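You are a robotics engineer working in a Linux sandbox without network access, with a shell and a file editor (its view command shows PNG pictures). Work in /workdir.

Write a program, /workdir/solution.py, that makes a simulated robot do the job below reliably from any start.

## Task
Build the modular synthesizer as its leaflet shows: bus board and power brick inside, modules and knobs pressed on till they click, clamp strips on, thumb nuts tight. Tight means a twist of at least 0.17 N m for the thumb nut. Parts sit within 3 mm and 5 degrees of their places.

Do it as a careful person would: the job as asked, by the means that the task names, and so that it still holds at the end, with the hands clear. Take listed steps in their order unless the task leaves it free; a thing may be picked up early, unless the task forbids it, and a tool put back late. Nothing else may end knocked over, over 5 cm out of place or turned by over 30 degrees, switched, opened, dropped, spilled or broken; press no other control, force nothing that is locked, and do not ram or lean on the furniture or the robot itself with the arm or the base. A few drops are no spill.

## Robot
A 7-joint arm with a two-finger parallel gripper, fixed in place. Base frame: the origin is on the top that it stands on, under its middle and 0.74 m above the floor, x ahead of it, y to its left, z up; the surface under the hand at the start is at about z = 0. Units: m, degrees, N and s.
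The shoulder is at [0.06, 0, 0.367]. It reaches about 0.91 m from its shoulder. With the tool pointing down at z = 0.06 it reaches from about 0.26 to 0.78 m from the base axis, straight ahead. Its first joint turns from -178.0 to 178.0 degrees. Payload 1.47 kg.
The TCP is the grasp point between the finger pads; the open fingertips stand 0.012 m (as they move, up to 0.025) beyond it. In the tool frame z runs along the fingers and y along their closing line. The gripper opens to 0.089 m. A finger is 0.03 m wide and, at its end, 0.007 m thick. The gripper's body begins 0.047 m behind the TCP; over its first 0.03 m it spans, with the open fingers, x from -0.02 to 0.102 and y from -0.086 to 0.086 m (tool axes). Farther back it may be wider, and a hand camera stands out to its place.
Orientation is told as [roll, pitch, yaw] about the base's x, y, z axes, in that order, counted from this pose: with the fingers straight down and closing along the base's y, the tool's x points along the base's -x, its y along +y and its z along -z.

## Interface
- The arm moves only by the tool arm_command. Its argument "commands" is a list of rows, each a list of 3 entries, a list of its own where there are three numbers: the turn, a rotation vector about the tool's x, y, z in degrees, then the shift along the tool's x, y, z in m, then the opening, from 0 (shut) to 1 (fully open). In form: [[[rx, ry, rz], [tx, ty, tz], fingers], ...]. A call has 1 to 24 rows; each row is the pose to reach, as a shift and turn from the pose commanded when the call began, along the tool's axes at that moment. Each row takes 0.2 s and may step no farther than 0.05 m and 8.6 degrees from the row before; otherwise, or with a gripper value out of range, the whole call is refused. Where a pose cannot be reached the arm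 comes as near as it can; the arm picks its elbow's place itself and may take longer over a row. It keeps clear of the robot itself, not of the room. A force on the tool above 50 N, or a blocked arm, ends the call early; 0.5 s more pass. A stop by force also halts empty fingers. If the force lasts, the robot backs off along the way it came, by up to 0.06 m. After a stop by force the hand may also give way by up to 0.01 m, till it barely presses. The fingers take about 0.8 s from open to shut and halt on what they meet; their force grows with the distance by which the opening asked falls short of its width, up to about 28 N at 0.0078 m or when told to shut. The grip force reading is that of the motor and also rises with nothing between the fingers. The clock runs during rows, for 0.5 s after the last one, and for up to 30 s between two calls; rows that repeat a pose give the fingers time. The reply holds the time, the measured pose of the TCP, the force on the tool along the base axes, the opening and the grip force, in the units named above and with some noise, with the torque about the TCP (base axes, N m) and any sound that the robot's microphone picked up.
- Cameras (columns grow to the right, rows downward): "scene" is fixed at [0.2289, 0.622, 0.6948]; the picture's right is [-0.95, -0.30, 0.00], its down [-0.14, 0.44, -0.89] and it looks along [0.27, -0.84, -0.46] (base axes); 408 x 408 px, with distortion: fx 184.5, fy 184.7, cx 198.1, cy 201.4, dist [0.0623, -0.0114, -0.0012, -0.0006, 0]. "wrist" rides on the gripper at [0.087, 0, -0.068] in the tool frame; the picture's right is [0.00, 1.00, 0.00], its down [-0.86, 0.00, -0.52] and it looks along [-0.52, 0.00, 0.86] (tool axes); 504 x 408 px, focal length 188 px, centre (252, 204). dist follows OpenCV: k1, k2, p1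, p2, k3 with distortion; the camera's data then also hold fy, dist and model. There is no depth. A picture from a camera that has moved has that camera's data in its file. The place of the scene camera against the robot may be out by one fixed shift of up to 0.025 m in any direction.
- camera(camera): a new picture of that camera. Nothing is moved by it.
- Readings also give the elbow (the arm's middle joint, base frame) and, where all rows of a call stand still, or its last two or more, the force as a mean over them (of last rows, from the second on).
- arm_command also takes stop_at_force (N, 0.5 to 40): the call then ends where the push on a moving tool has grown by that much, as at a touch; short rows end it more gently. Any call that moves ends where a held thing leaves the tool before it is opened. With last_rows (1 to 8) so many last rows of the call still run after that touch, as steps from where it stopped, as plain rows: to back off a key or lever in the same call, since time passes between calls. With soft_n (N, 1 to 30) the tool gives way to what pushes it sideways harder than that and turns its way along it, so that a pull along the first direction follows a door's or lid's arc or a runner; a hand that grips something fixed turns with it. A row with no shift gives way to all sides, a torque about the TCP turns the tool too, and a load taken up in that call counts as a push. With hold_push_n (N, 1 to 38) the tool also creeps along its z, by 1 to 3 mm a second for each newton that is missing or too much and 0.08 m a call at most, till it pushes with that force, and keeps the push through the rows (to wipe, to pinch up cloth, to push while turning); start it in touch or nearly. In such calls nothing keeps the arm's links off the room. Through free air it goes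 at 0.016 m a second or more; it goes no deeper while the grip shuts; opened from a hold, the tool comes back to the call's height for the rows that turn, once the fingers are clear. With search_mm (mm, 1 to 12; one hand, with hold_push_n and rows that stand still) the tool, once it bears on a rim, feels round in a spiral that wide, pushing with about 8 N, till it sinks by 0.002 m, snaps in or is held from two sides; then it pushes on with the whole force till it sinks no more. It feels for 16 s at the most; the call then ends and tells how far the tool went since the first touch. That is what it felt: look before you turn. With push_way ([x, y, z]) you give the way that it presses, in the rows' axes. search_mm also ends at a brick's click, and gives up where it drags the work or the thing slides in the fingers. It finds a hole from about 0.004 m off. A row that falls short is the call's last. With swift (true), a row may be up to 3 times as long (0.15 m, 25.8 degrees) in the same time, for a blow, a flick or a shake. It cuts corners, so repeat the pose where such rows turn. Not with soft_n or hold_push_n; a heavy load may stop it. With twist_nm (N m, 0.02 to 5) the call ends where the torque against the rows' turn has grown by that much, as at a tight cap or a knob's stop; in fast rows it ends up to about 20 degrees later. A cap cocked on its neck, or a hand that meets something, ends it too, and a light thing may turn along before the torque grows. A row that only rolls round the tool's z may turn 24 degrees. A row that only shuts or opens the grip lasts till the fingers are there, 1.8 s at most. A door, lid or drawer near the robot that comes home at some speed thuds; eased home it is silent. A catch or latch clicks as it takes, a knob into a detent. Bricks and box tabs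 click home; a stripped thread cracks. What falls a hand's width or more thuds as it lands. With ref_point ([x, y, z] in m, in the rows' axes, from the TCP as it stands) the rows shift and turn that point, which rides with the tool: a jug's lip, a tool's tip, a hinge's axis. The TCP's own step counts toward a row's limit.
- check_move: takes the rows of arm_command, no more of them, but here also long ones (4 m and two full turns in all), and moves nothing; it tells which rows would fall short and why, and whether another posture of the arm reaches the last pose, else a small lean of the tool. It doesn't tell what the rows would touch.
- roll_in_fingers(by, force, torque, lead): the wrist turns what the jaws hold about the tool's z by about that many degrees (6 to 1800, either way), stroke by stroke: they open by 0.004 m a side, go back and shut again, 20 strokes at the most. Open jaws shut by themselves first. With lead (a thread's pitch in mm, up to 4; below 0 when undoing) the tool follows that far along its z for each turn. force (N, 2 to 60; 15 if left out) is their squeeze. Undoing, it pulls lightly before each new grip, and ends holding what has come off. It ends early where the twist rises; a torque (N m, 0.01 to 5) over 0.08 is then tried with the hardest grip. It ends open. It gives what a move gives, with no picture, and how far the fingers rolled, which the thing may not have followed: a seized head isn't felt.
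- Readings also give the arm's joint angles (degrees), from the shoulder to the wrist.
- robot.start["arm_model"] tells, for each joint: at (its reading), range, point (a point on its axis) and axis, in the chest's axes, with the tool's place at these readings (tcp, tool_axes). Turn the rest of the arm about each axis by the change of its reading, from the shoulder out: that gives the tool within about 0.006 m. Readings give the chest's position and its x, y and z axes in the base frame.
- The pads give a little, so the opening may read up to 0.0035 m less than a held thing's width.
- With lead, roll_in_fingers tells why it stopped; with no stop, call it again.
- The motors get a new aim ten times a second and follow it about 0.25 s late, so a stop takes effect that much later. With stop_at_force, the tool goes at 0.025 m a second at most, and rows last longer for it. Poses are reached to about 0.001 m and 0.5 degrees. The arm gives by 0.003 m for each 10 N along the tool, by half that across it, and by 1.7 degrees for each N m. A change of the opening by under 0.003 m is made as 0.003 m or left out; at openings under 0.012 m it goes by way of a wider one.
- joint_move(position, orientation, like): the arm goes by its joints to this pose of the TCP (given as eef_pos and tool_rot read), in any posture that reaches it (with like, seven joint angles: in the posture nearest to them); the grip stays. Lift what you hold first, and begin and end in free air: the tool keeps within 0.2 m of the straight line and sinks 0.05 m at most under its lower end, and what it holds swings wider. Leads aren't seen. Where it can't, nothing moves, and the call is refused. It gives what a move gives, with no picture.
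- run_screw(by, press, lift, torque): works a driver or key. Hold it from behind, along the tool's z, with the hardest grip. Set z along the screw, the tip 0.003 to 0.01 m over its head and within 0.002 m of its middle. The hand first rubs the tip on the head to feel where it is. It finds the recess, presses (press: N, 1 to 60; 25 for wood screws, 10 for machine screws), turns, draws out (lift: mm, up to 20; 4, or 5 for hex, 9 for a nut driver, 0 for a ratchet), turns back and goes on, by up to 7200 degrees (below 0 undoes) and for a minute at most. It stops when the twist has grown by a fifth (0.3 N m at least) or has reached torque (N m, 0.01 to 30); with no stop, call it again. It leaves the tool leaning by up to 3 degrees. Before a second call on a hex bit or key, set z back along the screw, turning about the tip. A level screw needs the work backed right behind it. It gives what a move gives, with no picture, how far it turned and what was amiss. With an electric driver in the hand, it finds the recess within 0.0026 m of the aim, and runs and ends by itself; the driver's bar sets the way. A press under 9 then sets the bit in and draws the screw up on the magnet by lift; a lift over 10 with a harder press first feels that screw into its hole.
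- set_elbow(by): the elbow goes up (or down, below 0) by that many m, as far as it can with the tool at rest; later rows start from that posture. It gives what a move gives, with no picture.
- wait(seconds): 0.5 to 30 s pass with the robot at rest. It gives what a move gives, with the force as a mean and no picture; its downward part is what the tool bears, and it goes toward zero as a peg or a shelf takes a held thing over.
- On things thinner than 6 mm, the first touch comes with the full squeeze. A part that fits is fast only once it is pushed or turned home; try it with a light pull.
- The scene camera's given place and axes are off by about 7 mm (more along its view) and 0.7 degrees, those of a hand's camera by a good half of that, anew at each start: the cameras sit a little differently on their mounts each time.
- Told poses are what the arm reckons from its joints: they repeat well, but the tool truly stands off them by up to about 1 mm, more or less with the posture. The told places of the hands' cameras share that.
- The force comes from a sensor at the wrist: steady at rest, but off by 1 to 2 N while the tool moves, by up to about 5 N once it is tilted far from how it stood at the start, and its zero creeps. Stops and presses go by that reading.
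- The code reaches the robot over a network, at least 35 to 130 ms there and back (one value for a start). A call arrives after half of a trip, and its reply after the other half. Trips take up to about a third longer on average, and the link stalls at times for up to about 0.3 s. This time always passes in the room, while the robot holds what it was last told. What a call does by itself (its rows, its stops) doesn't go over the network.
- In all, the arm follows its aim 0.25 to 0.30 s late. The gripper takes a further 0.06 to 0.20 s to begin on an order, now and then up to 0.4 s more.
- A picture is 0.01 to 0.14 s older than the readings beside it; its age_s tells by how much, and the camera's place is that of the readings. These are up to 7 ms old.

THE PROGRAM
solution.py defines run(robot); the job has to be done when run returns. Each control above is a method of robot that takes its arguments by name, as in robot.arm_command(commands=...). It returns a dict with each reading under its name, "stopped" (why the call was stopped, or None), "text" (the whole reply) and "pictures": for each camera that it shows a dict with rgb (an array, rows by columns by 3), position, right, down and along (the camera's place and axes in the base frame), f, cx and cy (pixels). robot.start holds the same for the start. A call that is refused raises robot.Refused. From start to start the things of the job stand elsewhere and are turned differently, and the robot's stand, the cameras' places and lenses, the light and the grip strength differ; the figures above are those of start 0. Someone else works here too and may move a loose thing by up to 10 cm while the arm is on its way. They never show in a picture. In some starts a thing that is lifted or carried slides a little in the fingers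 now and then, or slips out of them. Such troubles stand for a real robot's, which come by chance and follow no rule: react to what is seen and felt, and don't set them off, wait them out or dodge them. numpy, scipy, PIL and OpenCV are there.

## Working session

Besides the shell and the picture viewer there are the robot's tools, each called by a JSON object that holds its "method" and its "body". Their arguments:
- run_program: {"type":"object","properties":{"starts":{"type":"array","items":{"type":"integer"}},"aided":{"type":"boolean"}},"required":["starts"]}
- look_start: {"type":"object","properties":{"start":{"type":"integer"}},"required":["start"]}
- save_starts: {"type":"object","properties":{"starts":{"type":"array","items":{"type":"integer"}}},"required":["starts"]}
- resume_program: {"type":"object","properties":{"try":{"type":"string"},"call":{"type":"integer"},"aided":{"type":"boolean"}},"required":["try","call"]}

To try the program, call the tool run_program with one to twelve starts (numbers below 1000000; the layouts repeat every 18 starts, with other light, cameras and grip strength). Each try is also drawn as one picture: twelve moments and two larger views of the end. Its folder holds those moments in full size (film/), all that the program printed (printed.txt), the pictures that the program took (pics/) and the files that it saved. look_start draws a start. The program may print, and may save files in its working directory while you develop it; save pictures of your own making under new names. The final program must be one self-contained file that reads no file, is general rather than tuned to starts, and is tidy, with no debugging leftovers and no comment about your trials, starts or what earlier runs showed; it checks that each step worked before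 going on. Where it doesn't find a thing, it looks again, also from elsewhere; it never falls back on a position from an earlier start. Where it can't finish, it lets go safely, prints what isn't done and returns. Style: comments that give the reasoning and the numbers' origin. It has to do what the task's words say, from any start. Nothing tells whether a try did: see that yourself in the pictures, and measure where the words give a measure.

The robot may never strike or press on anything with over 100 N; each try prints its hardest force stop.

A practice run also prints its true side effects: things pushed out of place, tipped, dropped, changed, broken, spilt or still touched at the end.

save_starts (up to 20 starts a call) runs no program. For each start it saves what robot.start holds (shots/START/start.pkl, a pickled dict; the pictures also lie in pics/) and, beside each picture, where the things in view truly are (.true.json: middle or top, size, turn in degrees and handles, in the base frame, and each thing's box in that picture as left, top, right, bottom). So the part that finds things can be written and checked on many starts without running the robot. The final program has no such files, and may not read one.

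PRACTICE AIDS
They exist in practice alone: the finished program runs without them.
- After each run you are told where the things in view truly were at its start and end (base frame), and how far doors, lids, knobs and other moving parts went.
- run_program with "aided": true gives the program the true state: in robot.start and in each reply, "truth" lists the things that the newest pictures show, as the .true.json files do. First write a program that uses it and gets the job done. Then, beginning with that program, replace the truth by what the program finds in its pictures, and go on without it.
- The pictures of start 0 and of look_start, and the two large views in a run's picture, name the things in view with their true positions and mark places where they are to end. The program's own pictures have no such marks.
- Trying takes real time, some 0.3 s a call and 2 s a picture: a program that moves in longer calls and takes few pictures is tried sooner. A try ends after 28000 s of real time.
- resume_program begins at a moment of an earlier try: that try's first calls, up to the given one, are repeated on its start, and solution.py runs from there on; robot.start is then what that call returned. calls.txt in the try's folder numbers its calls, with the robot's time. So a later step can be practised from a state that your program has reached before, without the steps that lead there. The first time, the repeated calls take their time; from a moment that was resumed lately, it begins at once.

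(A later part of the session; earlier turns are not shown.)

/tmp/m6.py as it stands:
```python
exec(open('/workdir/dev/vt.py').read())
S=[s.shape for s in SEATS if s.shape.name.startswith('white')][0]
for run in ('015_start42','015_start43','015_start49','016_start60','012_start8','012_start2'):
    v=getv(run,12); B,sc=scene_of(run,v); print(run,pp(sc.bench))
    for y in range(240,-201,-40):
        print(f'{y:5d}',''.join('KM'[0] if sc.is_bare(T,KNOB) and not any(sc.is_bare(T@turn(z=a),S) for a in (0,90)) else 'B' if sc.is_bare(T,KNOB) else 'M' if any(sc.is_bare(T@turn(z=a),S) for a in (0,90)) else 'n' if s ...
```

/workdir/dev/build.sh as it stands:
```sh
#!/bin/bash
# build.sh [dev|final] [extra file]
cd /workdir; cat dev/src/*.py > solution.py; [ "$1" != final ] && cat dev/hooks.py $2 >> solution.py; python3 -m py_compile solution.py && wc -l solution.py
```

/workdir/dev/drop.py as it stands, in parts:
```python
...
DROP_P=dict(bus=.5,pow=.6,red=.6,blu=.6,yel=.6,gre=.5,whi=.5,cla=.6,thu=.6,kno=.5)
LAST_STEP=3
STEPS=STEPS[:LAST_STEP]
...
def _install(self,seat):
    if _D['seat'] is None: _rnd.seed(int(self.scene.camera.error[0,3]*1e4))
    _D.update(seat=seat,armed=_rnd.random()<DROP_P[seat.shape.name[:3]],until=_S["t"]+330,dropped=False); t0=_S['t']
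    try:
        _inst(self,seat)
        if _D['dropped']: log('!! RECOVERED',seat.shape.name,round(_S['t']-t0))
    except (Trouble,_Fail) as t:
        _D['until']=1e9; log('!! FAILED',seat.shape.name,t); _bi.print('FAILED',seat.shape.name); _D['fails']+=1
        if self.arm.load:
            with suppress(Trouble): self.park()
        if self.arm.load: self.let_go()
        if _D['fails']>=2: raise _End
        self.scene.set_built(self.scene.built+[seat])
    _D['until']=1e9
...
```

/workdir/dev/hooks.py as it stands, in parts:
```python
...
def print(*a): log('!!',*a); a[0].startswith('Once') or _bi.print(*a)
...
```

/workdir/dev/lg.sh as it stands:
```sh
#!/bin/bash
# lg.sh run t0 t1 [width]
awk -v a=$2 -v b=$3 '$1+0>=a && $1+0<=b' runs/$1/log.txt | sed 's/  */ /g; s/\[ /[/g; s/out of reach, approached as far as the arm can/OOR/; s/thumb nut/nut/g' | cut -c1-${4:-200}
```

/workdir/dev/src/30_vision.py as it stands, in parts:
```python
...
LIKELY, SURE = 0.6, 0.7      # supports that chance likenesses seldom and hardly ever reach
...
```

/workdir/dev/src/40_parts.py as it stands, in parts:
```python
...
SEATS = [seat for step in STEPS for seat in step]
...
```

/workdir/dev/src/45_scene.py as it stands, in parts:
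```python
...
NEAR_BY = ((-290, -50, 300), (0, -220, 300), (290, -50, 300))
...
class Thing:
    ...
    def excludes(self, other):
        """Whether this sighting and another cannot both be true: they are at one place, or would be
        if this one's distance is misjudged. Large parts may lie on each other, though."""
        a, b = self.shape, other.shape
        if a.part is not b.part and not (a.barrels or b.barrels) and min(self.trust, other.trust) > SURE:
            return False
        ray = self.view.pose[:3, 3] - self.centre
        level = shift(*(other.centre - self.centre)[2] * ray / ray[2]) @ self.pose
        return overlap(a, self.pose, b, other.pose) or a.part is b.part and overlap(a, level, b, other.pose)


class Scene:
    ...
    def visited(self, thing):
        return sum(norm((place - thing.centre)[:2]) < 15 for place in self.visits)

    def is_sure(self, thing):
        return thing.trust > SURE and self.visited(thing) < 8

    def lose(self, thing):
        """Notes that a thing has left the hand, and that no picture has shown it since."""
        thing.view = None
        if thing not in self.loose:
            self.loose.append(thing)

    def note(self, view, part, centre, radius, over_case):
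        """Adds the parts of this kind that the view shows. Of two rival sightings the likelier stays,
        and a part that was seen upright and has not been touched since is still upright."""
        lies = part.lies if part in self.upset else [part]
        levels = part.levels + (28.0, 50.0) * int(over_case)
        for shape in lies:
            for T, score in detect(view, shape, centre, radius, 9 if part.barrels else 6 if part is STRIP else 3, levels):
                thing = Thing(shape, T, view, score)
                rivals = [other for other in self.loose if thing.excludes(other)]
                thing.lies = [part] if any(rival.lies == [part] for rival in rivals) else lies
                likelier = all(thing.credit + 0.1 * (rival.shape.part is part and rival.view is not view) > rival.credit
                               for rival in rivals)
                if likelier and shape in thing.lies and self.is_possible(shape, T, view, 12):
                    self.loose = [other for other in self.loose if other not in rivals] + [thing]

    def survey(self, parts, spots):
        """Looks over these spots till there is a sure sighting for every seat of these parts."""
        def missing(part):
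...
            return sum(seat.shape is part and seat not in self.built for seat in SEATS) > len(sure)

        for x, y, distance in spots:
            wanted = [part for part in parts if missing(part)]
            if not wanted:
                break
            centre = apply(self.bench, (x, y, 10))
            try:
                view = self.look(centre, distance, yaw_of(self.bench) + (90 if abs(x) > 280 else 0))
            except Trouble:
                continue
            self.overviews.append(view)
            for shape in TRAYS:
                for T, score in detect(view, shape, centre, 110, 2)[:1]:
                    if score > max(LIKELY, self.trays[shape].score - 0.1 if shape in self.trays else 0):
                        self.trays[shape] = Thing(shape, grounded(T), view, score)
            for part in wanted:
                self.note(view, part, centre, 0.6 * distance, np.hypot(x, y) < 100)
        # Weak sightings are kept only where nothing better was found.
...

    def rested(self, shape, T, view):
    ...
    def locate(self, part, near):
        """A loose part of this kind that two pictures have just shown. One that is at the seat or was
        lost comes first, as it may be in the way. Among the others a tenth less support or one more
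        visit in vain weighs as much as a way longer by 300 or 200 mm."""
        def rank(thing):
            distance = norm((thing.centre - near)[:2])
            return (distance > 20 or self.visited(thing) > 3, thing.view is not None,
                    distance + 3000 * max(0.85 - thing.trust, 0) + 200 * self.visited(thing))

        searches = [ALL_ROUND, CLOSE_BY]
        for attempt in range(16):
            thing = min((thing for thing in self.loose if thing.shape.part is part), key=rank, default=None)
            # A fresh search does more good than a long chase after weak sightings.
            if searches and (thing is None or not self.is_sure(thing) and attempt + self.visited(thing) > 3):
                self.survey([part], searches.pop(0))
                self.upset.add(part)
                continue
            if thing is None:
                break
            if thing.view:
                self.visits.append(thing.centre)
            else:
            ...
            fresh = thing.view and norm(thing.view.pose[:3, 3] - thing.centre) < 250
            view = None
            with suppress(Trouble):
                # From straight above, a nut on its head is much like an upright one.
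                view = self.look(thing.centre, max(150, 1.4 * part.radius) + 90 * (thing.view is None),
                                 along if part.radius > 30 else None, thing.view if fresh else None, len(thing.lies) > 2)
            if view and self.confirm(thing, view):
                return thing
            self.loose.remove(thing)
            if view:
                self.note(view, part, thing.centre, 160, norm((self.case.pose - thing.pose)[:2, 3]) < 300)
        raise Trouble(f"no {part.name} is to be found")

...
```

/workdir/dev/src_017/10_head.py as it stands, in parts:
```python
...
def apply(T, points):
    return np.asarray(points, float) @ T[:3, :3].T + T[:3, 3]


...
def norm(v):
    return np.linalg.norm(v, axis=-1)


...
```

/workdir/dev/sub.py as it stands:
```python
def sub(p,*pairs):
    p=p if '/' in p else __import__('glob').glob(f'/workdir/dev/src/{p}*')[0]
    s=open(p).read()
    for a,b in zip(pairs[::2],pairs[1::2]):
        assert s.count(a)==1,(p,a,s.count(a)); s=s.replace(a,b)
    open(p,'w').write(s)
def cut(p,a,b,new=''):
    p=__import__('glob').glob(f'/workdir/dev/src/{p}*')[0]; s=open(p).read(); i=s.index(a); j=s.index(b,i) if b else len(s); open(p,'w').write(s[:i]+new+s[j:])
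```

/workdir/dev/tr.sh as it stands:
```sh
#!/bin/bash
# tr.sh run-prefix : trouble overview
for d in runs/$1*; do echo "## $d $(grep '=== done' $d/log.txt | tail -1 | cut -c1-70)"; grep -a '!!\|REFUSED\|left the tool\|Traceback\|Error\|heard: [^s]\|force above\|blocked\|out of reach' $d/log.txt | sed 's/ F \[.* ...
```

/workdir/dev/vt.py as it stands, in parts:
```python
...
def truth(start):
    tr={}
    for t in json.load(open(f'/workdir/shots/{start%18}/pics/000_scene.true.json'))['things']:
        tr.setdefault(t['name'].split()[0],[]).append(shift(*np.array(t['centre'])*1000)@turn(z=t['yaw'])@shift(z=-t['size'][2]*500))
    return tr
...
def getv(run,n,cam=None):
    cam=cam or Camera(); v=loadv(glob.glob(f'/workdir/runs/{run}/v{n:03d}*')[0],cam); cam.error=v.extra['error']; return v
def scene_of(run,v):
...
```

```bash
cd /workdir; cat > dev/s1.py <<'E'
# offline first survey: missing and false sightings
exec(open('/workdir/dev/vt.py').read())
runs=sorted(glob.glob('/workdir/runs/01[2-7]_*'))[int(sys.argv[1])::2]
parts=list(dict.fromkeys(s.shape for s in SEATS))
for d in runs:
    run=d.split('/')[-1]; fs=sorted(glob.glob(d+'/v0*survey.pkl'))[:3]; v=getv(run,int(fs[0].split('/')[-1][1:4])); B,sc=scene_of(run,v); tr={}
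    for w,(x,y,dist) in zip(sc.overviews,NEAR_BY):
        for p in parts: sc.note(w,p,apply(sc.bench,(x,y,10)),0.6*dist,False)
    T=truth(int(run.split('start')[1])); key={'bus':'bus','pow':'power','cla':'clamp','thu':'thumb','kno':'encoder','red':'red','blu':'blue','yel':'yellow','gre':'green','whi':'white'}
    o=''
    for p in parts:
        tr=T[key[p.name[:3]]]; mine=[t for t in sc.loose if t.shape is p]
        good=[t for t in mine if any(norm((t.pose-P)[:2,3])<12 for P in tr)]; bad=[t for t in mine if t not in good]
        if len(good)<len(tr) or any(t.score<0.72 for t in good): o+=f" {p.name[:3]} {len(good)}/{len(tr)} min {min([t.score for t in good]+[1]):.2f}"
        o+=''.join(f" F{p.name[:3]}{t.score:.2f}" for t in bad)
    print(run,o,flush=True)
E
export OMP_NUM_THREADS=1; (python3 dev/s1.py 0 > /tmp/o0 2>&1 & python3 dev/s1.py 1 > /tmp/o1 2>&1; wait); sort /tmp/o0 /tmp/o1
```

```text
012_start0  Fcla0.66 Fkno0.48 Fkno0.99 Fkno0.99 Fkno0.99 Fkno0.99 Fkno0.99
012_start2  Fpow0.58 Fyel0.49 Fwhi0.55 Fthu0.51 Fkno0.48 Fkno0.97 Fkno0.97 Fkno0.97 Fkno0.95 Fkno0.95 Fkno0.46
012_start4  yel 0/1 min 1.00 Fwhi0.53 Fwhi0.49 Fthu0.63 Fthu0.92 Fthu0.86 Fkno0.68 Fkno0.57 Fkno0.92 Fkno0.92 Fkno0.87 Fkno0.81
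012_start8  Fpow0.72 Fyel0.47 Fgre0.79 Fwhi0.65 Fcla0.69 Fcla0.61 Fkno0.50 Fkno0.99 Fkno0.99 Fkno0.99 Fkno0.98 Fkno0.98 Fkno0.47
014_start41  Fgre0.72 Fkno0.98 Fkno0.97 Fkno0.97 Fkno0.96 Fkno0.95 Fkno0.49
015_start36  Fwhi0.51 thu 4/4 min 0.72 Fthu0.66 Fkno0.49 Fkno0.87 Fkno0.87 Fkno0.83 Fkno0.81 Fkno0.78
015_start37  Fgre0.71 Fwhi0.58 Fkno0.52 Fkno0.99 Fkno0.99 Fkno0.98 Fkno0.98 Fkno0.98
015_start42  Fwhi0.71 Fkno0.46 Fkno0.99 Fkno0.99 Fkno0.99 Fkno0.99 Fkno0.98 Fkno0.45
015_start43  Fred0.46 Fwhi0.61 Fcla0.60 Fkno0.58 Fkno0.53 Fkno0.46 Fkno0.94 Fkno0.93 Fkno0.93 Fkno0.92 Fkno0.88 Fkno0.51
015_start45  Fgre0.75 Fcla0.65 Fkno0.49 Fkno0.47 Fkno0.99 Fkno0.99 Fkno0.99 Fkno0.99 Fkno0.98
015_start47  Fwhi0.67 Fcla0.65 Fkno0.99 Fkno0.99 Fkno0.99 Fkno0.99 Fkno0.98 Fkno0.46
015_start49  Fwhi0.54 Fkno0.61 Fkno0.47 Fkno0.93 Fkno0.90 Fkno0.89 Fkno0.86 Fkno0.83
015_start51  Fkno0.49 Fkno0.91 Fkno0.89 Fkno0.87 Fkno0.84 Fkno0.80
015_start52  Fwhi0.55 thu 4/4 min 0.71 Fthu0.61 Fkno0.88 Fkno0.87 Fkno0.86 Fkno0.83 Fkno0.82
015_start53  Fgre0.70 Fwhi0.60 Fkno0.69 Fkno0.98 Fkno0.98 Fkno0.98 Fkno0.97 Fkno0.96
016_start60  Fwhi0.50 thu 4/4 min 0.72 Fkno0.62 Fkno0.92 Fkno0.89 Fkno0.88 Fkno0.85 Fkno0.83
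017_start61  Fwhi0.58 Fwhi0.46 Fwhi0.49 Fkno0.51 Fkno0.50 Fkno0.49 Fkno0.46 Fkno0.94 Fkno0.93 Fkno0.93 Fkno0.90 Fkno0.88
017_start62  Fpow0.72 Fpow0.46 Fkno0.65 Fkno0.61 Fkno0.61 Fkno0.98 Fkno0.97 Fkno0.96 Fkno0.95 Fkno0.93
017_start63  Fwhi0.58 Fkno0.55 Fkno0.49 Fkno0.98 Fkno0.97 Fkno0.97 Fkno0.97 Fkno0.96 Fkno0.46
017_start64  Fwhi0.61 Fwhi0.51 Fthu0.53 Fkno0.50 Fkno0.98 Fkno0.98 Fkno0.98 Fkno0.98 Fkno0.97
017_start65  Fgre0.74 Fwhi0.65 Fkno0.63 Fkno0.48 Fkno0.99 Fkno0.99 Fkno0.99 Fkno0.99 Fkno0.99
017_start66  Fwhi0.58 Fwhi0.53 Fkno0.62 Fkno0.49 Fkno0.96 Fkno0.96 Fkno0.95 Fkno0.93 Fkno0.90
017_start68  Fwhi0.57 Fwhi0.50 Fthu0.55 Fkno0.59 Fkno0.94 Fkno0.92 Fkno0.92 Fkno0.89 Fkno0.88
017_start74  Fwhi0.47 kno 2/2 min 0.71 Fkno0.61 Fkno0.56 Fkno0.49 Fkno0.88 Fkno0.87 Fkno0.85 Fkno0.84 Fkno0.83
```

```bash
cd /workdir; cat > /tmp/e6.py <<'E'
exec(open('/workdir/dev/sub.py').read())
cut('45','    def is_sure(self','    def lose(self','''    def merit(self, thing):
        """The trust in a sighting, which sinks with each visit in vain."""
        return thing.trust - 0.04 * self.visited(thing)

    def bar(self, part):
        """The merit of the last sighting that is needed to fill all open seats of this part."""
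        merits = [self.merit(thing) for thing in self.loose if thing.shape.part is part and thing.view]
        count = sum(seat.shape is part and seat not in self.built for seat in SEATS)
        return sorted(merits + [0] * count)[-count] if count else 1

''')
sub('45','''                    self.loose = [other for other in self.loose if other not in rivals] + [thing]
''','''                    self.loose = [other for other in self.loose if other not in rivals] + [thing]
        bar = self.bar(part)
        if bar > SURE:      # there are no spare parts, so the clearly weaker sightings are false
            self.loose = [thing for thing in self.loose if thing.shape.part is not part or thing.trust > bar - 0.1]
''',
'''        def missing(part):
            sure = [thing for thing in self.loose if thing.shape.part is part and self.is_sure(thing)]
            return sum(seat.shape is part and seat not in self.built for seat in SEATS) > len(sure)

''','',
'''if missing(part)]''','''if self.bar(part) <= SURE]''',
'''        # Weak sightings are kept only where nothing better was found.
        self.loose = [thing for thing in self.loose if thing.trust > SURE or missing(thing.shape.part)]
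''','',
'''        lost comes first, as it may be in the way. Among the others a tenth less support or one more
        visit in vain weighs as much as a way longer by 300 or 200 mm."""''',
'''        lost comes first, and one close by is preferred, as these may be in the way."""''',
'''            return (distance > 20 or self.visited(thing) > 3, thing.view is not None,
                    distance + 3000 * max(0.85 - thing.trust, 0) + 200 * self.visited(thing))''',
'''            return (distance > 20 or self.visited(thing) > 4, thing.view is not None,
                    -self.merit(thing) - 0.3 * (distance < 70))''',
'''not self.is_sure(thing) and attempt + self.visited(thing) > 3):''','''self.merit(thing) < SURE and attempt + self.visited(thing) > 3):''',
'''            self.loose.remove(thing)
            if view:
''','''            self.loose.remove(thing)
            self.visits += [thing.centre] * bool(thing.view)     # a sighting that fails counts twice
            if view:
''')
E
python3 /tmp/e6.py; export OMP_NUM_THREADS=1; (python3 dev/s1.py 0 > /tmp/o0 2>&1 & python3 dev/s1.py 1 > /tmp/o1 2>&1; wait); sort /tmp/o0 /tmp/o1 | sed 's/Fkno0.[789][0-9]//g' | awk 'NF>1'; python3 dev/mkres.py 017_64 83; dev/build.sh dev /tmp/res.py
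```

```text
012_start4  yel 0/1 min 1.00 Fthu0.92 Fthu0.86 Fkno0.68    
015_start36  thu 4/4 min 0.72 Fthu0.66     
015_start52  thu 4/4 min 0.71 Fthu0.61     
016_start60  thu 4/4 min 0.72     
017_start74  kno 2/2 min 0.71 Fkno0.61     
017_start64 call 264
1846 solution.py
```

{"method": "resume_program", "body": {"try": "017_start64", "call": 264, "aided": true}}

```text
start 64: the program ran to its end; ended at 787 s after 41 calls; force stops 0; side effects: none; picture: runs/020_start64/film.png
truly, at the start (base frame, m): synthesizer case middle [0.226, -0.339, 0.034], turned 92.0 degrees; bus board middle [0.476, -0.331, 0.025], turned 85.0 degrees; power brick middle [0.356, -0.587, 0.013], turned 98.0 degrees; clamp strip middle [0.405, -0.339, 0.022], turned 90.0 degrees; clamp strip middle [0.358, -0.339, 0.022], turned 90.0 degrees; red oscillator module middle [0.351, -0.647, 0.026], turned 90.0 degrees; blue filter module middle [0.209, -0.647, 0.026], turned 90.0 degrees; yellow envelope module middle [0.209, -0.571, 0.026], turned 90.0 degrees; white mixer module middle [0.351, -0.723, 0.026], turned 90.0 degrees; green delay module middle [0.209, -0.723, 0.026], turned 90.0 degrees; thumb nut middle [0.195, -0.142, 0.011], turned 90.0 degrees; thumb nut middle [0.195, -0.092, 0.011], turned 90.0 degrees; thumb nut middle [0.195, -0.042, 0.011], turned 90.0 degrees; thumb nut middle [0.195, 0.008, 0.011], turned 90.0 degrees; encoder knob middle [0.305, -0.142, 0.013], turned 90.0 degrees; encoder knob middle [0.305, -0.092, 0.013], turned 90.0 degrees
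truly, at the end (base frame, m): synthesizer case middle [0.226, -0.339, 0.034], turned 92.0 degrees; clamp strip middle [0.168, -0.342, 0.054], turned 92.0 degrees; clamp strip middle [0.285, -0.338, 0.054], turned 92.0 degrees; red oscillator module middle [0.229, -0.421, 0.05], turned 92.0 degrees; blue filter module middle [0.228, -0.38, 0.05], turned 92.0 degrees; yellow envelope module middle [0.226, -0.339, 0.05], turned 92.0 degrees; white mixer module middle [0.223, -0.258, 0.05], turned 92.0 degrees; green delay module middle [0.225, -0.299, 0.05], turned 92.0 degrees; thumb nut middle [0.195, -0.142, 0.011], turned 90.0 degrees; thumb nut middle [0.195, -0.092, 0.011], turned 90.0 degrees; encoder knob middle [0.305, -0.142, 0.013], turned 90.0 degrees; encoder knob middle [0.305, -0.092, 0.013], turned 90.0 degrees; encoder knob middle [0.25, -0.092, 0.013], turned 90.0 degrees; encoder knob middle [0.305, -0.042, 0.013], turned 90.0 degrees; encoder knob middle [0.305, 0.008, 0.013], turned 90.0 degrees; encoder knob middle [0.25, -0.142, 0.013], turned 90.0 degrees
```

```bash
cd /workdir; cat > dev/sh.sh <<'E'
#!/bin/bash
# sh.sh [run] [t0] [t1] [n]: short log of a run (default: the newest)
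r=${1:-$(ls runs | tail -1)}; dev/lg.sh $r ${2:-0} ${3:-99999} 135 | grep -v ' arm_\| join\| case True' | grep -v '#[0-9]* v[0-9]* [a-z_]*$' | head -${4:-50}
E
chmod +x dev/sh.sh; dev/sh.sh
```

```text
 709.0 survey cla0.81[-4.9 -86.4 -0.4 y0.3] thu0.87[298.4 21.3 1.3 y-92.0] thu0.86[348.9 19.2 1.1 y-92.0] thu0.85[248.7 24.2 1.5 y-92.0
 709.0 === install clamp strip [0. -58. 50.] real 26 cpu 6
 714.4 confirm cla True 3 [0.78, 0.94] [-5.7 -86.5 -0.7 y0.2] moved [0.9 0.1]
 724.0 lowered True off [0.53 0.18 0.34]
 731.0 confirm cla False [0.76] [-33.7 -86.6 -0.7 y0.2] moved [0. 0.]
 731.0 note cla0.95[-32.6 -87.3 -0.6 y0.1]
 735.2 confirm cla True 6 [0.94, 0.92] [-32.5 -87.1 -0.7 y0.1] moved [0.2 0. ]
 735.2 take cla tool on part [128.0 -0.0 27.0 y-0.0] open 26 tool [319.4 -498.1 27.0 y-87.9]
 740.5 confirm cla True 7 [0.57, 0.95] [-31.9 -88.3 -0.7 y-180.0] moved [1.3 0.1]
 755.0 lowered True off [-0.62 -0.52 -0.3 ]
 761.3 confirm cla False [0.87] [-100.5 200.5 -0.2 y179.9] moved [0. 0.]
 761.3 note cla0.99[-101.4 200.7 -0.2 y-0.2]
 765.9 confirm cla True 9 [0.98, 0.96] [-101.7 200.9 -0.7 y-0.2] moved [0.6 0. ]
 765.9 take cla tool on part [20.3 -0.0 27.0 y-0.0] open 26 tool [29.8 -469.5 27.0 y-88.2]
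 770.6 confirm cla True 10 [0.82, 0.93] [-100.9 200.6 -0.7 y179.9] moved [0.8 0. ]
 778.9 load clamp strip [0.52, 0.85] [-0.11 0.2 -1.14] [0. 1.97 0.24]
 783.6 lowered True off [0.37 -0.47 2.31]
 786.0 sits clamp strip True 0.77 [-0.4 -0.4 -0.4 y-0.0]
 786.0 === done clamp strip [0. -58. 50.] real 115 cpu 19
```

```bash
cd /workdir; ls runs | tail -2; python3 dev/mkres.py 017_68 21; dev/build.sh dev /tmp/res.py
```

```text
019_start64
020_start64
017_start68 call 60
1846 solution.py
```

{"method": "resume_program", "body": {"try": "017_start68", "call": 60, "aided": true}}

```text
start 68: the program ran to its end; ended at 212 s after 35 calls; force stops 0; side effects: none; picture: runs/021_start68/film.png
truly, at the start (base frame, m): synthesizer case middle [0.22, -0.35, 0.034], turned 90.0 degrees; bus board middle [0.488, -0.42, 0.019], turned -95.0 degrees; power brick middle [0.392, -0.581, 0.013], turned 133.0 degrees; clamp strip middle [0.401, -0.373, 0.022], turned 92.0 degrees; clamp strip middle [0.354, -0.375, 0.022], turned 92.0 degrees; red oscillator module middle [0.351, -0.647, 0.026], turned 90.0 degrees; blue filter module middle [0.209, -0.647, 0.026], turned 90.0 degrees; yellow envelope module middle [0.209, -0.571, 0.026], turned 90.0 degrees; white mixer module middle [0.351, -0.723, 0.026], turned 90.0 degrees; green delay module middle [0.209, -0.723, 0.026], turned 90.0 degrees; thumb nut middle [0.195, -0.142, 0.011], turned 90.0 degrees; thumb nut middle [0.195, -0.092, 0.011], turned 90.0 degrees; thumb nut middle [0.195, -0.042, 0.011], turned 90.0 degrees; thumb nut middle [0.195, 0.008, 0.011], turned 90.0 degrees; encoder knob middle [0.305, -0.142, 0.013], turned 90.0 degrees; encoder knob middle [0.305, -0.092, 0.013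], turned 90.0 degrees
truly, at the end (base frame, m): synthesizer case middle [0.22, -0.35, 0.034], turned 90.0 degrees; bus board middle [0.193, -0.35, 0.019], turned -90.0 degrees; power brick middle [0.246, -0.35, 0.017], turned -90.0 degrees; clamp strip middle [0.401, -0.373, 0.022], turned 92.0 degrees; clamp strip middle [0.354, -0.374, 0.022], turned 92.0 degrees; red oscillator module middle [0.351, -0.647, 0.026], turned 90.0 degrees; blue filter module middle [0.209, -0.647, 0.026], turned 90.0 degrees; yellow envelope module middle [0.209, -0.571, 0.026], turned 90.0 degrees; white mixer module middle [0.351, -0.723, 0.026], turned 90.0 degrees; green delay module middle [0.209, -0.723, 0.026], turned 90.0 degrees; thumb nut middle [0.195, -0.142, 0.011], turned 90.0 degrees; thumb nut middle [0.195, -0.092, 0.011], turned 90.0 degrees; thumb nut middle [0.195, -0.042, 0.011], turned 90.0 degrees; thumb nut middle [0.195, 0.008, 0.011], turned 90.0 degrees; encoder knob middle [0.305, -0.142, 0.013], turned 90.0 degrees; encoder knob middle [0.305, -0.092, 0.013], turned 90.0 degrees
```

```bash
cd /workdir; dev/sh.sh; python3 dev/mkres.py 017_62 23; dev/build.sh dev /tmp/res.py
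```

```text
 0.0 #1 v1 run power brick tilt 21 [-17.3 19.6 30.1 y90.4]
 137.3 #3 v2 survey power brick tilt 21 [-17.3 19.6 30.1 y90.4]
 145.4 #5 v3 survey power brick tilt 21 [-17.3 19.6 30.1 y90.4]
 152.1 #7 v4 survey power brick tilt 21 [-17.3 19.6 30.1 y90.4]
 152.1 survey red0.97[-296.7 -132.4 5.8 y0.1] blu0.97[-296.6 9.8 5.2 y0.1] yel0.98[-221.5 9.3 6.8 y0.0] gre0.97[-372.4 9.9 5.4 y-0.1] w
 152.1 === install power brick [0 -26 8] real 119 cpu 7
 160.4 #10 v5 locate power brick tilt 21 [-17.3 19.6 30.1 y90.4]
 160.4 confirm pow False [0.13] [-71.7 -71.2 50.1 y166.2] moved [0. 0.]
 160.4 note pow0.97[-16.6 15.4 28.5 y-90.6 T21.2]
 163.3 #12 v6 locate power brick tilt 21 [-17.3 19.6 30.1 y90.4]
 163.3 confirm pow True 5 [0.94, 0.99] [-14.8 19.5 21.2 y-89.6 T19.4] moved [8.6 2.7]
 163.3 take pow tool on part [-15.3 0.0 39.5 y-0.0 T10.0] open 46 tool [217.5 -378.6 57.9 y-176.7 T22.5]
 169.0 #14 v7 take power brick tilt 21 [-17.3 19.6 30.1 y90.4]
 169.0 confirm pow True 6 [0.98, 0.89] [-14.8 19.3 23.4 y90.5 T21.3] moved [2.3 2. ]
 184.4 lowered True off [-0.08 0.38 1.19]
 188.3 confirm pow False [0.42] [-99.6 160.0 1.9 y180.0] moved [0. 0.]
 188.3 note pow0.99[-101.6 159.2 4.1 y0.3]
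 192.5 confirm pow True 8 [0.92, 0.99] [-101.3 159.5 0.2 y0.4] moved [3.8 0.2]
 192.5 take pow tool on part [0.0 0.0 31.1 y90.0] open 60 tool [60.6 -451.1 31.1 y0.1]
 195.1 confirm pow True 9 [0.96, 0.93] [-100.9 160.3 0.5 y-179.6 T3.6] moved [1. 3.6]
 202.4 load power brick [0.79, 0.98] [0.16 0.26 -0.47] [-0.06 1.16 0.13]
 207.9 lowered True off [-0.41 -0.03 1.22]
 210.2 sits power brick True 0.95 [0.3 0.1 0.6 y-0.1 T1.1]
 210.2 === done power brick [0 -26 8] real 181 cpu 12
017_start62 call 69
1846 solution.py
```

{"method": "resume_program", "body": {"try": "017_start62", "call": 69, "aided": true}}

```text
start 62: the program ran to its end; ended at 2763 s after 670 calls; force stops 0; side effects: none; picture: runs/022_start62/film.png
truly, at the start (base frame, m): synthesizer case middle [0.22, -0.4, 0.034], turned 90.0 degrees; bus board middle [0.472, -0.314, 0.012], turned 111.0 degrees; power brick middle [0.359, -0.62, 0.013], turned 90.0 degrees; clamp strip middle [0.389, -0.414, 0.022], turned 91.0 degrees; clamp strip middle [0.342, -0.415, 0.022], turned 91.0 degrees; red oscillator module middle [0.36, -0.696, 0.026], turned 90.0 degrees; blue filter module middle [0.218, -0.695, 0.026], turned 90.0 degrees; yellow envelope module middle [0.214, -0.608, 0.026], turned 102.0 degrees; white mixer module middle [0.359, -0.772, 0.026], turned 90.0 degrees; green delay module middle [0.217, -0.771, 0.026], turned 90.0 degrees; thumb nut middle [0.167, -0.191, 0.011], turned 84.0 degrees; thumb nut middle [0.172, -0.142, 0.011], turned 84.0 degrees; thumb nut middle [0.177, -0.092, 0.011], turned 84.0 degrees; thumb nut middle [0.182, -0.042, 0.011], turned 84.0 degrees; encoder knob middle [0.276, -0.203, 0.013], turned 84.0 degrees; encoder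 knob middle [0.281, -0.153, 0.013], turned 84.0 degrees
truly, at the end (base frame, m): synthesizer case middle [0.22, -0.4, 0.034], turned 90.0 degrees; bus board middle [0.194, -0.401, 0.019], turned 90.0 degrees; power brick middle [0.245, -0.399, 0.017], turned 90.0 degrees; clamp strip middle [0.389, -0.414, 0.022], turned 91.0 degrees; clamp strip middle [0.342, -0.415, 0.022], turned 91.0 degrees; red oscillator module middle [0.02, -0.464, 0.022], turned 90.0 degrees; blue filter module middle [0.218, -0.696, 0.026], turned 90.0 degrees; yellow envelope module middle [0.215, -0.609, 0.026], turned 103.0 degrees; white mixer module middle [0.359, -0.773, 0.026], turned 90.0 degrees; green delay module middle [0.217, -0.772, 0.026], turned 90.0 degrees; thumb nut middle [0.167, -0.191, 0.011], turned 84.0 degrees; thumb nut middle [0.172, -0.142, 0.011], turned 84.0 degrees; thumb nut middle [0.177, -0.092, 0.011], turned 84.0 degrees; thumb nut middle [0.182, -0.042, 0.011], turned 84.0 degrees; encoder knob middle [0.276, -0.203, 0.013], turned 84.0 degrees; encoder knob middle [0.281, -0.153, 0.013], turned 84.0 degrees
```

```bash
cd /workdir; dev/sh.sh "" 160 9999 45 | grep -v ' v[0-9]* survey'
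```

```text
 166.8 #9 v5 locate red oscillator module tilt 124 [-252.9 -82.1 22.0 y-180.0]
 166.8 confirm red/side/ True 2 [0.78, 0.58] [-237.7 -81.7 30.6 y11.2 T69.5] moved [1.6 4.2]
 188.8 lowered True off [0.1 -0.01 -5.91]
 196.6 #16 v6 locate red oscillator module tilt 124 [-236.9 -92.1 21.9 y-174.0]
 196.6 confirm red/side/ False [0.32] [-221.0 -92.9 30.5 y11.2 T69.5] moved [0. 0.]
 196.6 note
 277.9 survey blu0.98[-295.0 2.0 6.3 y-0.3] yel0.96[-209.1 4.5 6.5 y12.7] gre0.98[-370.9 2.7 6.3 y-0.5] whi1.00[-372.1 -139.3 8.0 y-0.5
 288.9 #38 v16 locate red oscillator module tilt 124 [-236.9 -92.1 21.9 y-174.0]
 288.9 confirm red/side/ False 12 [0.74, 0.3] [-19.0 45.9 34.1 y90.5 T39.8] moved [0. 0.]
 288.9 note
 307.9 #40 v17 locate red oscillator module tilt 124 [-236.9 -92.1 21.9 y-174.0]
 307.9 confirm red/side/ False 10 [0.61, 0.26] [-107.1 7.5 79.1 y179.2 T44.0] moved [0. 0.]
 307.9 note red/side/0.67[-96.6 -82.6 83.7 y-88.6 T43.6]
 432.7 survey blu0.98[-295.0 2.0 6.3 y-0.3] yel0.96[-209.1 4.5 6.5 y12.7] gre0.98[-370.9 2.7 6.3 y-0.5] whi1.00[-372.1 -139.3 8.0 y-0.5
 441.1 #80 v36 locate red oscillator module tilt 124 [-236.9 -92.1 21.9 y-174.0]
 441.1 confirm red/side/ False 10 [0.68, 0.16] [48.9 -76.0 42.1 y91.7 T39.7] moved [0. 0.]
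 441.1 note
 460.6 #82 v37 locate red oscillator module tilt 124 [-236.9 -92.1 21.9 y-174.0]
```

```bash
cd /workdir; dev/lg.sh 022_start62 460 9999 150 | grep -E 'confirm [a-z/]* True|take |!!|lowered|===' | head -40; dev/lg.sh 022_start62 0 9999 150 | grep -o 'module tilt.*' | uniq -c | head -20
```

```text
 521.7 !! Once more: no red module is to be found.
 862.6 !! Once more: no red module is to be found.
1071.5 !! Once more: no red module is to be found.
1314.7 !! Once more: no red module is to be found.
1614.7 !! Once more: no red module is to be found.
1845.1 !! Once more: no red module is to be found.
2098.1 !! Once more: no red module is to be found.
2346.9 !! Once more: no red module is to be found.
2580.5 !! Once more: no red module is to be found.
2601.8 confirm red/side/ True 300 [0.88, 0.74] [-218.6 -89.9 33.4 y7.7 T56.5] moved [4.2 180. ]
2623.7 lowered True off [0.19 -0.46 -1.14]
2646.5 confirm red/side/ True 302 [0.87, 0.8] [-216.2 -115.9 33.4 y6.7 T56.4] moved [1.1 179.8]
2668.1 lowered True off [0.56 -0.84 -0.44]
2692.4 confirm red/side/ True 304 [0.82, 0.83] [-213.8 -142.1 33.6 y6.6 T56.9] moved [1.1 179.6]
2714.1 lowered True off [0.72 -0.69 -0.56]
2737.5 confirm red/side/ True 306 [0.94, 0.82] [-187.5 -139.5 11.9 y3.9 T26.1] moved [0.6 1. ]
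2737.5 take red/side/ tool on part [5.1 -0.0 56.1 y180.0 T32.0] open 32 tool [360.9 -608.8 63.7 y-86.2 T5.7]
2742.3 #663 v308 take red oscillator module tilt 25 [-196.8 -140.0 30.8 y4.0]
2742.3 confirm red/side/ True 307 [0.82, 0.73] [-187.5 -139.5 12.1 y4.1 T25.3] moved [0.2 0.9]
2758.6 lowered True off [-0.37 -0.37 3.47]
      5 module tilt 124 [-252.9 -82.1 22.0 y-180.0]
    296 module tilt 124 [-236.9 -92.1 21.9 y-174.0]
      2 module tilt 124 [-233.9 -118.1 22.0 y-173.0]
      2 module tilt 124 [-231.9 -144.1 22.0 y-173.0]
      3 module tilt 25 [-196.8 -140.0 30.8 y4.0]
```

```bash
cd /workdir; echo before; python3 dev/m6.py 022_62:red:6:7 2>&1 | cut -c1-250; cat > /tmp/e7.py <<'E'
exec(open('/workdir/dev/sub.py').read())
sub('45','''        if a.part is not b.part and not (a.barrels or b.barrels) and min(self.trust, other.trust) > SURE:
''','''        if a.part is not b.part and not (a.barrels or b.barrels):
''','''Large parts may lie on each other, though.''','''Large parts of two kinds may lie on each other.''')
E
python3 /tmp/e7.py; echo after; python3 dev/m6.py 022_62:red:6:7 2>&1 | cut -c1-250; dev/build.sh dev /tmp/res.py
```

```text
before
022_62:red:6:7 true [-236.89  -92.05   21.95] 124 11s
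after
022_62:red:6:7 true [-236.89  -92.05   21.95] 124 red/side/0.84[-218.0 -89.6 32.1 y-174 T124] 10s
   confirm True 0.86 [-218.0 -90.1 32.2 y-174 T124] plans [] 1s
   slides [('[-235.9 -92.0 70.0 y-174 T180]', array([  6., -60.,   0.])), ('[-235.9 -92.0 70.0 y-174 T180]', array([  5., -52.,   0.]))] 11s
1846 solution.py
```

{"method": "resume_program", "body": {"try": "017_start62", "call": 69, "aided": true}}

```text
start 62: the program ran to its end; ended at 301 s after 52 calls; force stops 0; side effects: none; picture: runs/023_start62/film.png
truly, at the start (base frame, m): synthesizer case middle [0.22, -0.4, 0.034], turned 90.0 degrees; bus board middle [0.472, -0.314, 0.012], turned 111.0 degrees; power brick middle [0.359, -0.62, 0.013], turned 90.0 degrees; clamp strip middle [0.389, -0.414, 0.022], turned 91.0 degrees; clamp strip middle [0.342, -0.415, 0.022], turned 91.0 degrees; red oscillator module middle [0.36, -0.696, 0.026], turned 90.0 degrees; blue filter module middle [0.218, -0.695, 0.026], turned 90.0 degrees; yellow envelope module middle [0.214, -0.608, 0.026], turned 102.0 degrees; white mixer module middle [0.359, -0.772, 0.026], turned 90.0 degrees; green delay module middle [0.217, -0.771, 0.026], turned 90.0 degrees; thumb nut middle [0.167, -0.191, 0.011], turned 84.0 degrees; thumb nut middle [0.172, -0.142, 0.011], turned 84.0 degrees; thumb nut middle [0.177, -0.092, 0.011], turned 84.0 degrees; thumb nut middle [0.182, -0.042, 0.011], turned 84.0 degrees; encoder knob middle [0.276, -0.203, 0.013], turned 84.0 degrees; encoder knob middle [0.281, -0.153, 0.013], turned 84.0 degrees
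truly, at the end (base frame, m): synthesizer case middle [0.22, -0.4, 0.034], turned 90.0 degrees; bus board middle [0.194, -0.401, 0.019], turned 90.0 degrees; power brick middle [0.245, -0.399, 0.017], turned 90.0 degrees; clamp strip middle [0.389, -0.414, 0.022], turned 91.0 degrees; clamp strip middle [0.342, -0.415, 0.022], turned 91.0 degrees; red oscillator module middle [0.22, -0.482, 0.05], turned 90.0 degrees; blue filter module middle [0.218, -0.696, 0.026], turned 90.0 degrees; yellow envelope module middle [0.214, -0.608, 0.026], turned 104.0 degrees; white mixer module middle [0.359, -0.772, 0.026], turned 90.0 degrees; green delay module middle [0.217, -0.772, 0.026], turned 90.0 degrees; thumb nut middle [0.167, -0.191, 0.011], turned 84.0 degrees; thumb nut middle [0.172, -0.142, 0.011], turned 84.0 degrees; thumb nut middle [0.177, -0.092, 0.011], turned 84.0 degrees; encoder knob middle [0.276, -0.203, 0.013], turned 84.0 degrees; encoder knob middle [0.281, -0.153, 0.013], turned 84.0 degrees; encoder knob middle [0.227, -0.147, 0.013], turned 84.0 degrees
```

```bash
cd /workdir; r=$(ls runs | tail -1); dev/lg.sh $r 0 9999 150 | grep -E 'confirm [a-z/]* True|take [a-z]|!!|lowered|===' | grep -v '#' | head -30; dev/lg.sh $r 0 9999 150 | grep -o 'module tilt.*' | uniq -c | head; sed -i 's/^LAST_STEP=3/LAST_STEP=5/; s/^DROP_P=.*/DROP_P=dict(bus=0,pow=0,red=0,blu=0,yel=0,gre=0,whi=0,cla=0,thu=.75,kno=.6)/; s/_S\["t"\]+330/_S["t"]+420/' dev/drop.py; dev/build.sh dev dev/drop.py
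```

```text
 161.0 === install red module [-81. 0. 28.] real 33 cpu 15
 168.5 confirm red/side/ True 2 [0.74, 0.6] [-237.1 -82.3 28.4 y7.2 T69.7] moved [1.7 5.4]
 193.8 lowered True off [0.36 -0.01 0.78]
 218.6 confirm red/side/ True 6 [0.7, 0.88] [-220.6 -95.1 20.5 y-5.7 T80.4] moved [0.9 1.8]
 218.6 take red/side/ tool on part [25.0 -0.0 42.0 y180.0 T90.0] open 32 tool [317.5 -659.1 51.1 y-87.3 T9.5]
 225.4 confirm red/side/ True 7 [0.78, 0.78] [-220.3 -94.6 21.7 y2.1 T79.2] moved [1.3 1.8]
 243.2 lowered True off [-0.07 0.26 -0.79]
 267.5 confirm red True 9 [0.93, 0.94] [-100.3 148.1 0.1 y-89.6] moved [0.7 0. ]
 267.5 take red tool on part [-0.0 -0.0 51.9 y-90.0] open 20 tool [71.9 -501.3 51.9 y-89.7]
 272.3 confirm red True 10 [0.73, 0.95] [-99.7 148.0 0.1 y-89.6] moved [0.7 0.1]
 287.1 lowered True off [-0.36 -0.38 -0.65]
 293.3 lowered True off [0.32 -0.33 -0.85]
 300.4 === done red module [-81. 0. 28.] real 197 cpu 58
      5 module tilt 124 [-252.9 -82.1 22.0 y-180.0]
      3 module tilt 79 [-241.9 -95.1 25.0 y3.0]
1886 solution.py
```

{"method": "run_program", "body": {"starts": [75], "aided": true}}

```text
start 75: the program ran to its end; ended at 1476 s after 623 calls; force stops 0; side effects: none; picture: runs/024_start75/film.png
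truly, at the start (base frame, m): synthesizer case middle [0.474, -0.163, 0.034], turned 135.0 degrees; bus board middle [0.64, -0.013, 0.025], turned 132.0 degrees; power brick middle [0.747, -0.216, 0.013], turned 120.0 degrees; clamp strip middle [0.599, -0.05, 0.022], turned 132.0 degrees; clamp strip middle [0.564, -0.082, 0.022], turned 132.0 degrees; red oscillator module middle [0.776, -0.28, 0.026], turned 135.0 degrees; blue filter module middle [0.676, -0.38, 0.026], turned 135.0 degrees; yellow envelope module middle [0.622, -0.327, 0.026], turned 135.0 degrees; white mixer module middle [0.83, -0.334, 0.026], turned 135.0 degrees; green delay module middle [0.73, -0.434, 0.026], turned 135.0 degrees; thumb nut middle [0.308, -0.035, 0.011], turned 136.0 degrees; thumb nut middle [0.272, -0.001, 0.011], turned 136.0 degrees; thumb nut middle [0.236, 0.034, 0.011], turned 136.0 degrees; thumb nut middle [0.2, 0.068, 0.011], turned 136.0 degrees; encoder knob middle [0.384, 0.044, 0.013], turned 136.0 degrees; encoder knob middle [0.348, 0.079, 0.013], turned 136.0 degrees
truly, at the end (base frame, m): synthesizer case middle [0.472, -0.164, 0.034], turned 134.0 degrees; bus board middle [0.454, -0.182, 0.019], turned 135.0 degrees; power brick middle [0.491, -0.145, 0.017], turned 134.0 degrees; clamp strip middle [0.432, -0.204, 0.054], turned 135.0 degrees; clamp strip middle [0.513, -0.121, 0.054], turned 135.0 degrees; red oscillator module middle [0.529, -0.222, 0.05], turned 134.0 degrees; blue filter module middle [0.501, -0.193, 0.05], turned 134.0 degrees; yellow envelope module middle [0.472, -0.164, 0.05], turned 134.0 degrees; white mixer module middle [0.415, -0.105, 0.05], turned 134.0 degrees; green delay module middle [0.443, -0.134, 0.05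], turned 134.0 degrees; thumb nut middle [0.384, -0.036, 0.007], turned 118.0 degrees; thumb nut middle [0.428, -0.036, 0.071], turned 92.0 degrees; thumb nut middle [0.345, -0.118, 0.071], turned -120.0 degrees; encoder knob middle [0.391, -0.128, 0.06], turned 97.0 degrees; encoder knob middle [0.42, -0.158, 0.06], turned 143.0 degrees; encoder knob middle [0.448, -0.187, 0.06], turned 150.0 degrees
FAILED thumb nut
The synthesizer is built.
```

```bash
cd /workdir; dev/tr.sh 024 70 | cut -c1-110
```

```text
## runs/024_start75 1474.5 === done knob [81. 33. 52.] real 1723 cpu 374
 397.8 !! DROP thu 9 of 16 [-26.4 -9.3 120.1 y-168.2 T17.9]
 400.6 !! the thumb nut slipped out of the fingers.
 446.3 !! RECOVERED thumb nut 64
 462.7 #220 arm_5 [141.9 -36.0 116.8 y-179.5] heard: thud
 462.7 !! DROP thu 3 of 8 [141.9 -36.0 116.8 y-179.5]
 465.5 !! the thumb nut slipped out of the fingers.
 478.8 !! the thumb nut is not where it was.
 526.9 !! RECOVERED thumb nut 81
 554.7 !! DROP thu 1 of 15 [52.2 -14.6 115.8 y-104.4]
 557.5 !! the thumb nut slipped out of the fingers.
 567.7 !! there is no way to take the thumb nut.
 637.6 !! RECOVERED thumb nut 111
1058.5 !! FAILED thumb nut time
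1080.7 !! DROP kno 20 of 24 [-44.0 -52.0 119.3 y103.8 T8.9]
1083.5 !! the knob slipped out of the fingers.
1129.5 !! RECOVERED knob 71
1281.4 !! DROP kno 8 of 11 [40.3 31.9 117.3 y-90.3]
1284.2 !! the knob slipped out of the fingers.
1325.8 !! RECOVERED knob 59
1337.4 !! DROP kno 1 of 19 [201.8 -76.4 120.8 y175.0 T9.6]
1340.3 !! the knob slipped out of the fingers.
1389.5 !! the knob is not where it was.
1474.5 !! RECOVERED knob 149
1475.6 !! The synthesizer is built.
```

```bash
cd /workdir; dev/lg.sh 024_start75 397 760 165 | grep -v ' arm_\| join\| case True\| load \|v[0-9]* survey' | sed 's/ moved.*//' | cut -c1-150 | head -90
```

```text
 397.8 !! DROP thu 9 of 16 [-26.4 -9.3 120.1 y-168.2 T17.9]
 400.6 !! Once more: the nut slipped out of the fingers.
 402.5 #200 v56 locate
 402.5 confirm thu False [0.04] [25.4 -2.6 49.7 y-168.2]
 402.5 note thu0.54[15.4 -11.2 1.6 y-134.6] thu/side/0.78[49.9 -32.3 1.4 y-36.0]
 410.5 #202 v57 locate
 410.5 confirm thu True 9 [0.82, 0.89] [356.8 33.3 2.5 y-134.6]
 410.5 take thu tool on part [2.6 -0.0 31.8 y-0.0 T18.0] open 34 tool [201.7 68.1 35.8 y-15.0 T18.0]
 414.7 #204 v58 take
 414.7 confirm thu True 57 [0.34, 0.74] [355.3 33.2 2.5 y-149.6]
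 423.3 #208 v59 aim_at
 426.4 lowered True off [0.18 -0.8 1.16]
 446.3 #213 v60 bring
 446.3 sits nut True 0.82 [0.3 0.4 0.0 y0.0]
 446.3 === done nut [-122. 58. 58.] real 459 cpu 50
 446.3 !! RECOVERED nut 64
 446.3 === install nut [122. -58. 58.] real 459 cpu 50
 451.3 #215 v61 locate
 451.3 confirm thu True 9 [0.75, 0.79] [206.2 30.1 3.7 y-134.0]
 451.3 take thu tool on part [0.0 -0.0 28.4 y-0.0] open 34 tool [308.1 -35.3 32.4 y-45.0]
 456.3 #217 v62 take
 456.3 confirm thu True 61 [0.76, 0.87] [206.2 30.0 3.7 y-179.0]
 462.7 !! DROP thu 3 of 8 [141.9 -36.0 116.8 y-179.5]
 465.5 !! Once more: the nut slipped out of the fingers.
 467.8 #224 v63 locate
 467.8 confirm thu False [0.0] [176.3 0.1 3.8 y-179.5]
 467.8 note thu0.79[243.1 24.5 26.1 y-135.2 T19.4] thu/side/0.72[153.2 -20.4 2.5 y-114.4]
 473.9 #226 v64 locate
 473.9 confirm thu True 63 [0.62, 0.52] [150.9 -24.1 0.0 y-114.8 T23.9]
 473.9 take thu tool on part [2.6 -0.0 31.8 y-0.0 T18.0] open 34 tool [375.5 -33.8 30.2 y-42.4 T8.8]
 478.8 #228 v65 take
 478.8 confirm thu False 64 [0.23, 0.0] [150.9 -24.1 0.0 y-179.0 T23.9]
 478.8 !! Once more: the nut is not where it was.
 484.4 #230 v66 locate
 484.4 confirm thu False 64 [0.23, 0.0] [150.9 -24.1 0.0 y-179.0 T23.9]
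 484.4 note thu0.80[257.2 32.4 2.4 y-134.0]
 493.5 #232 v67 locate
 493.5 confirm thu True 66 [0.79, 0.93] [255.9 32.0 3.6 y-134.0]
 493.5 take thu tool on part [2.6 -0.0 31.8 y-0.0 T18.0] open 34 tool [274.7 -0.9 35.8 y0.0 T18.0]
 496.1 #234 v68 take
 496.1 confirm thu True 67 [0.59, 0.75] [255.5 31.2 3.6 y-134.0]
 503.9 #238 v69 aim_at
 507.0 lowered True off [0.65 -0.18 1.45]
 526.9 #243 v70 bring
 526.9 sits nut True 0.76 [0.6 -0.0 0.0 y0.0]
 526.9 === done nut [122. -58. 58.] real 568 cpu 68
 526.9 !! RECOVERED nut 81
 526.9 === install nut [122. 58. 58.] real 568 cpu 68
 529.0 #245 v71 locate
 529.0 confirm thu/side/ False 56 [0.78, 0.0] [50.0 -35.6 2.1 y-35.6]
 529.0 note thu0.78[40.7 -30.6 49.8 y-134.2] thu0.57[3.4 14.1 5.2 y-134.6 T16.8] thu0.52[21.4 86.1 2.0 y-134.2]
 542.0 #247 v72 locate
 542.0 confirm thu True 71 [0.76, 0.83] [40.6 -30.7 50.3 y-134.2]
 542.0 take thu tool on part [0.0 -0.0 28.4 y-0.0] open 34 tool [464.4 -113.8 78.4 y45.0]
 546.9 #249 v73 take
 546.9 confirm thu True 72 [0.83, 0.82] [40.4 -30.8 50.3 y-89.2]
 554.7 !! DROP thu 1 of 15 [52.2 -14.6 115.8 y-104.4]
 557.5 !! Once more: the nut slipped out of the fingers.
 560.2 #256 v74 locate
 560.2 confirm thu False [0.42] [40.4 -30.9 50.3 y-104.4]
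 560.2 note thu0.63[10.0 -23.0 53.5 y-134.5 T21.7] thu0.47[8.5 13.7 50.8 y-134.2] thu/head/0.79[48.8 -24.6 2.9 y-134.9 T20.1]
 567.7 #258 v75 locate
 567.7 confirm thu True 74 [0.55, 0.61] [6.4 -18.5 42.7 y-134.5]
 567.7 !! Once more: there is no way to take the nut.
 575.4 #260 v76 locate
 575.4 confirm thu False 75 [0.61, 0.35] [6.4 -18.5 42.7 y-134.5]
 575.4 note thu0.73[40.7 -28.8 51.1 y-134.2] thu0.63[-37.4 35.4 6.1 y-130.4 T28.3] thu/head/0.68[-43.1 -26.8 3.5 y-135.7 T24.9]
 589.3 #264 v77 locate
 589.3 confirm thu False 76 [0.63, 0.0] [-37.4 35.4 6.1 y-130.4 T28.3]
 589.3 note thu0.90[39.0 -30.0 50.4 y-134.2] thu0.55[-6.5 28.6 50.5 y-134.2] thu0.49[18.9 6.5 2.5 y-134.2] thu0.48[-10.4 -34.9 51.7 y-134.2]
 599.6 #266 v78 locate
 599.6 confirm thu True 77 [0.86, 0.88] [38.8 -30.3 50.3 y-134.2]
 599.6 take thu tool on part [-1.4 0.0 30.6 y-0.0 T10.0] open 34 tool [466.3 -114.4 80.6 y-135.0 T10.0]
 609.3 #269 v79 take
 609.3 confirm thu True 78 [0.58, 0.73] [40.4 -29.2 50.3 y90.8]
 622.0 #274 v80 aim_at
 625.0 lowered True off [0.19 -0.22 2.46]
 637.6 #279 v81 bring
 637.6 sits nut True 0.84 [0.1 0.5 0.0 y0.0]
 637.6 === done nut [122. 58. 58.] real 714 cpu 112
 637.6 !! RECOVERED nut 111
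 637.6 === install nut [-122. -58. 58.] real 714 cpu 112
 639.7 #281 v82 locate
 639.7 confirm thu False 77 [0.55, 0.24] [-6.3 29.2 50.0 y-134.3]
 639.7 note thu0.49[-2.8 -18.7 26.6 y-134.3]
 648.8 #283 v83 locate
 648.8 confirm thu/head/ False 76 [0.68, 0.0] [-42.9 -26.2 3.0 y-135.8 T25.0]
 648.8 note thu0.66[21.8 -37.2 27.1 y-131.7 T20.2] thu0.63[-6.1 2.7 27.3 y-134.3] thu/side/0.71[47.2 0.6 0.4 y105.0]
 658.4 #285 v84 locate
 658.4 confirm thu False 83 [0.63, 0.18] [-6.1 2.7 27.3 y-134.3]
```

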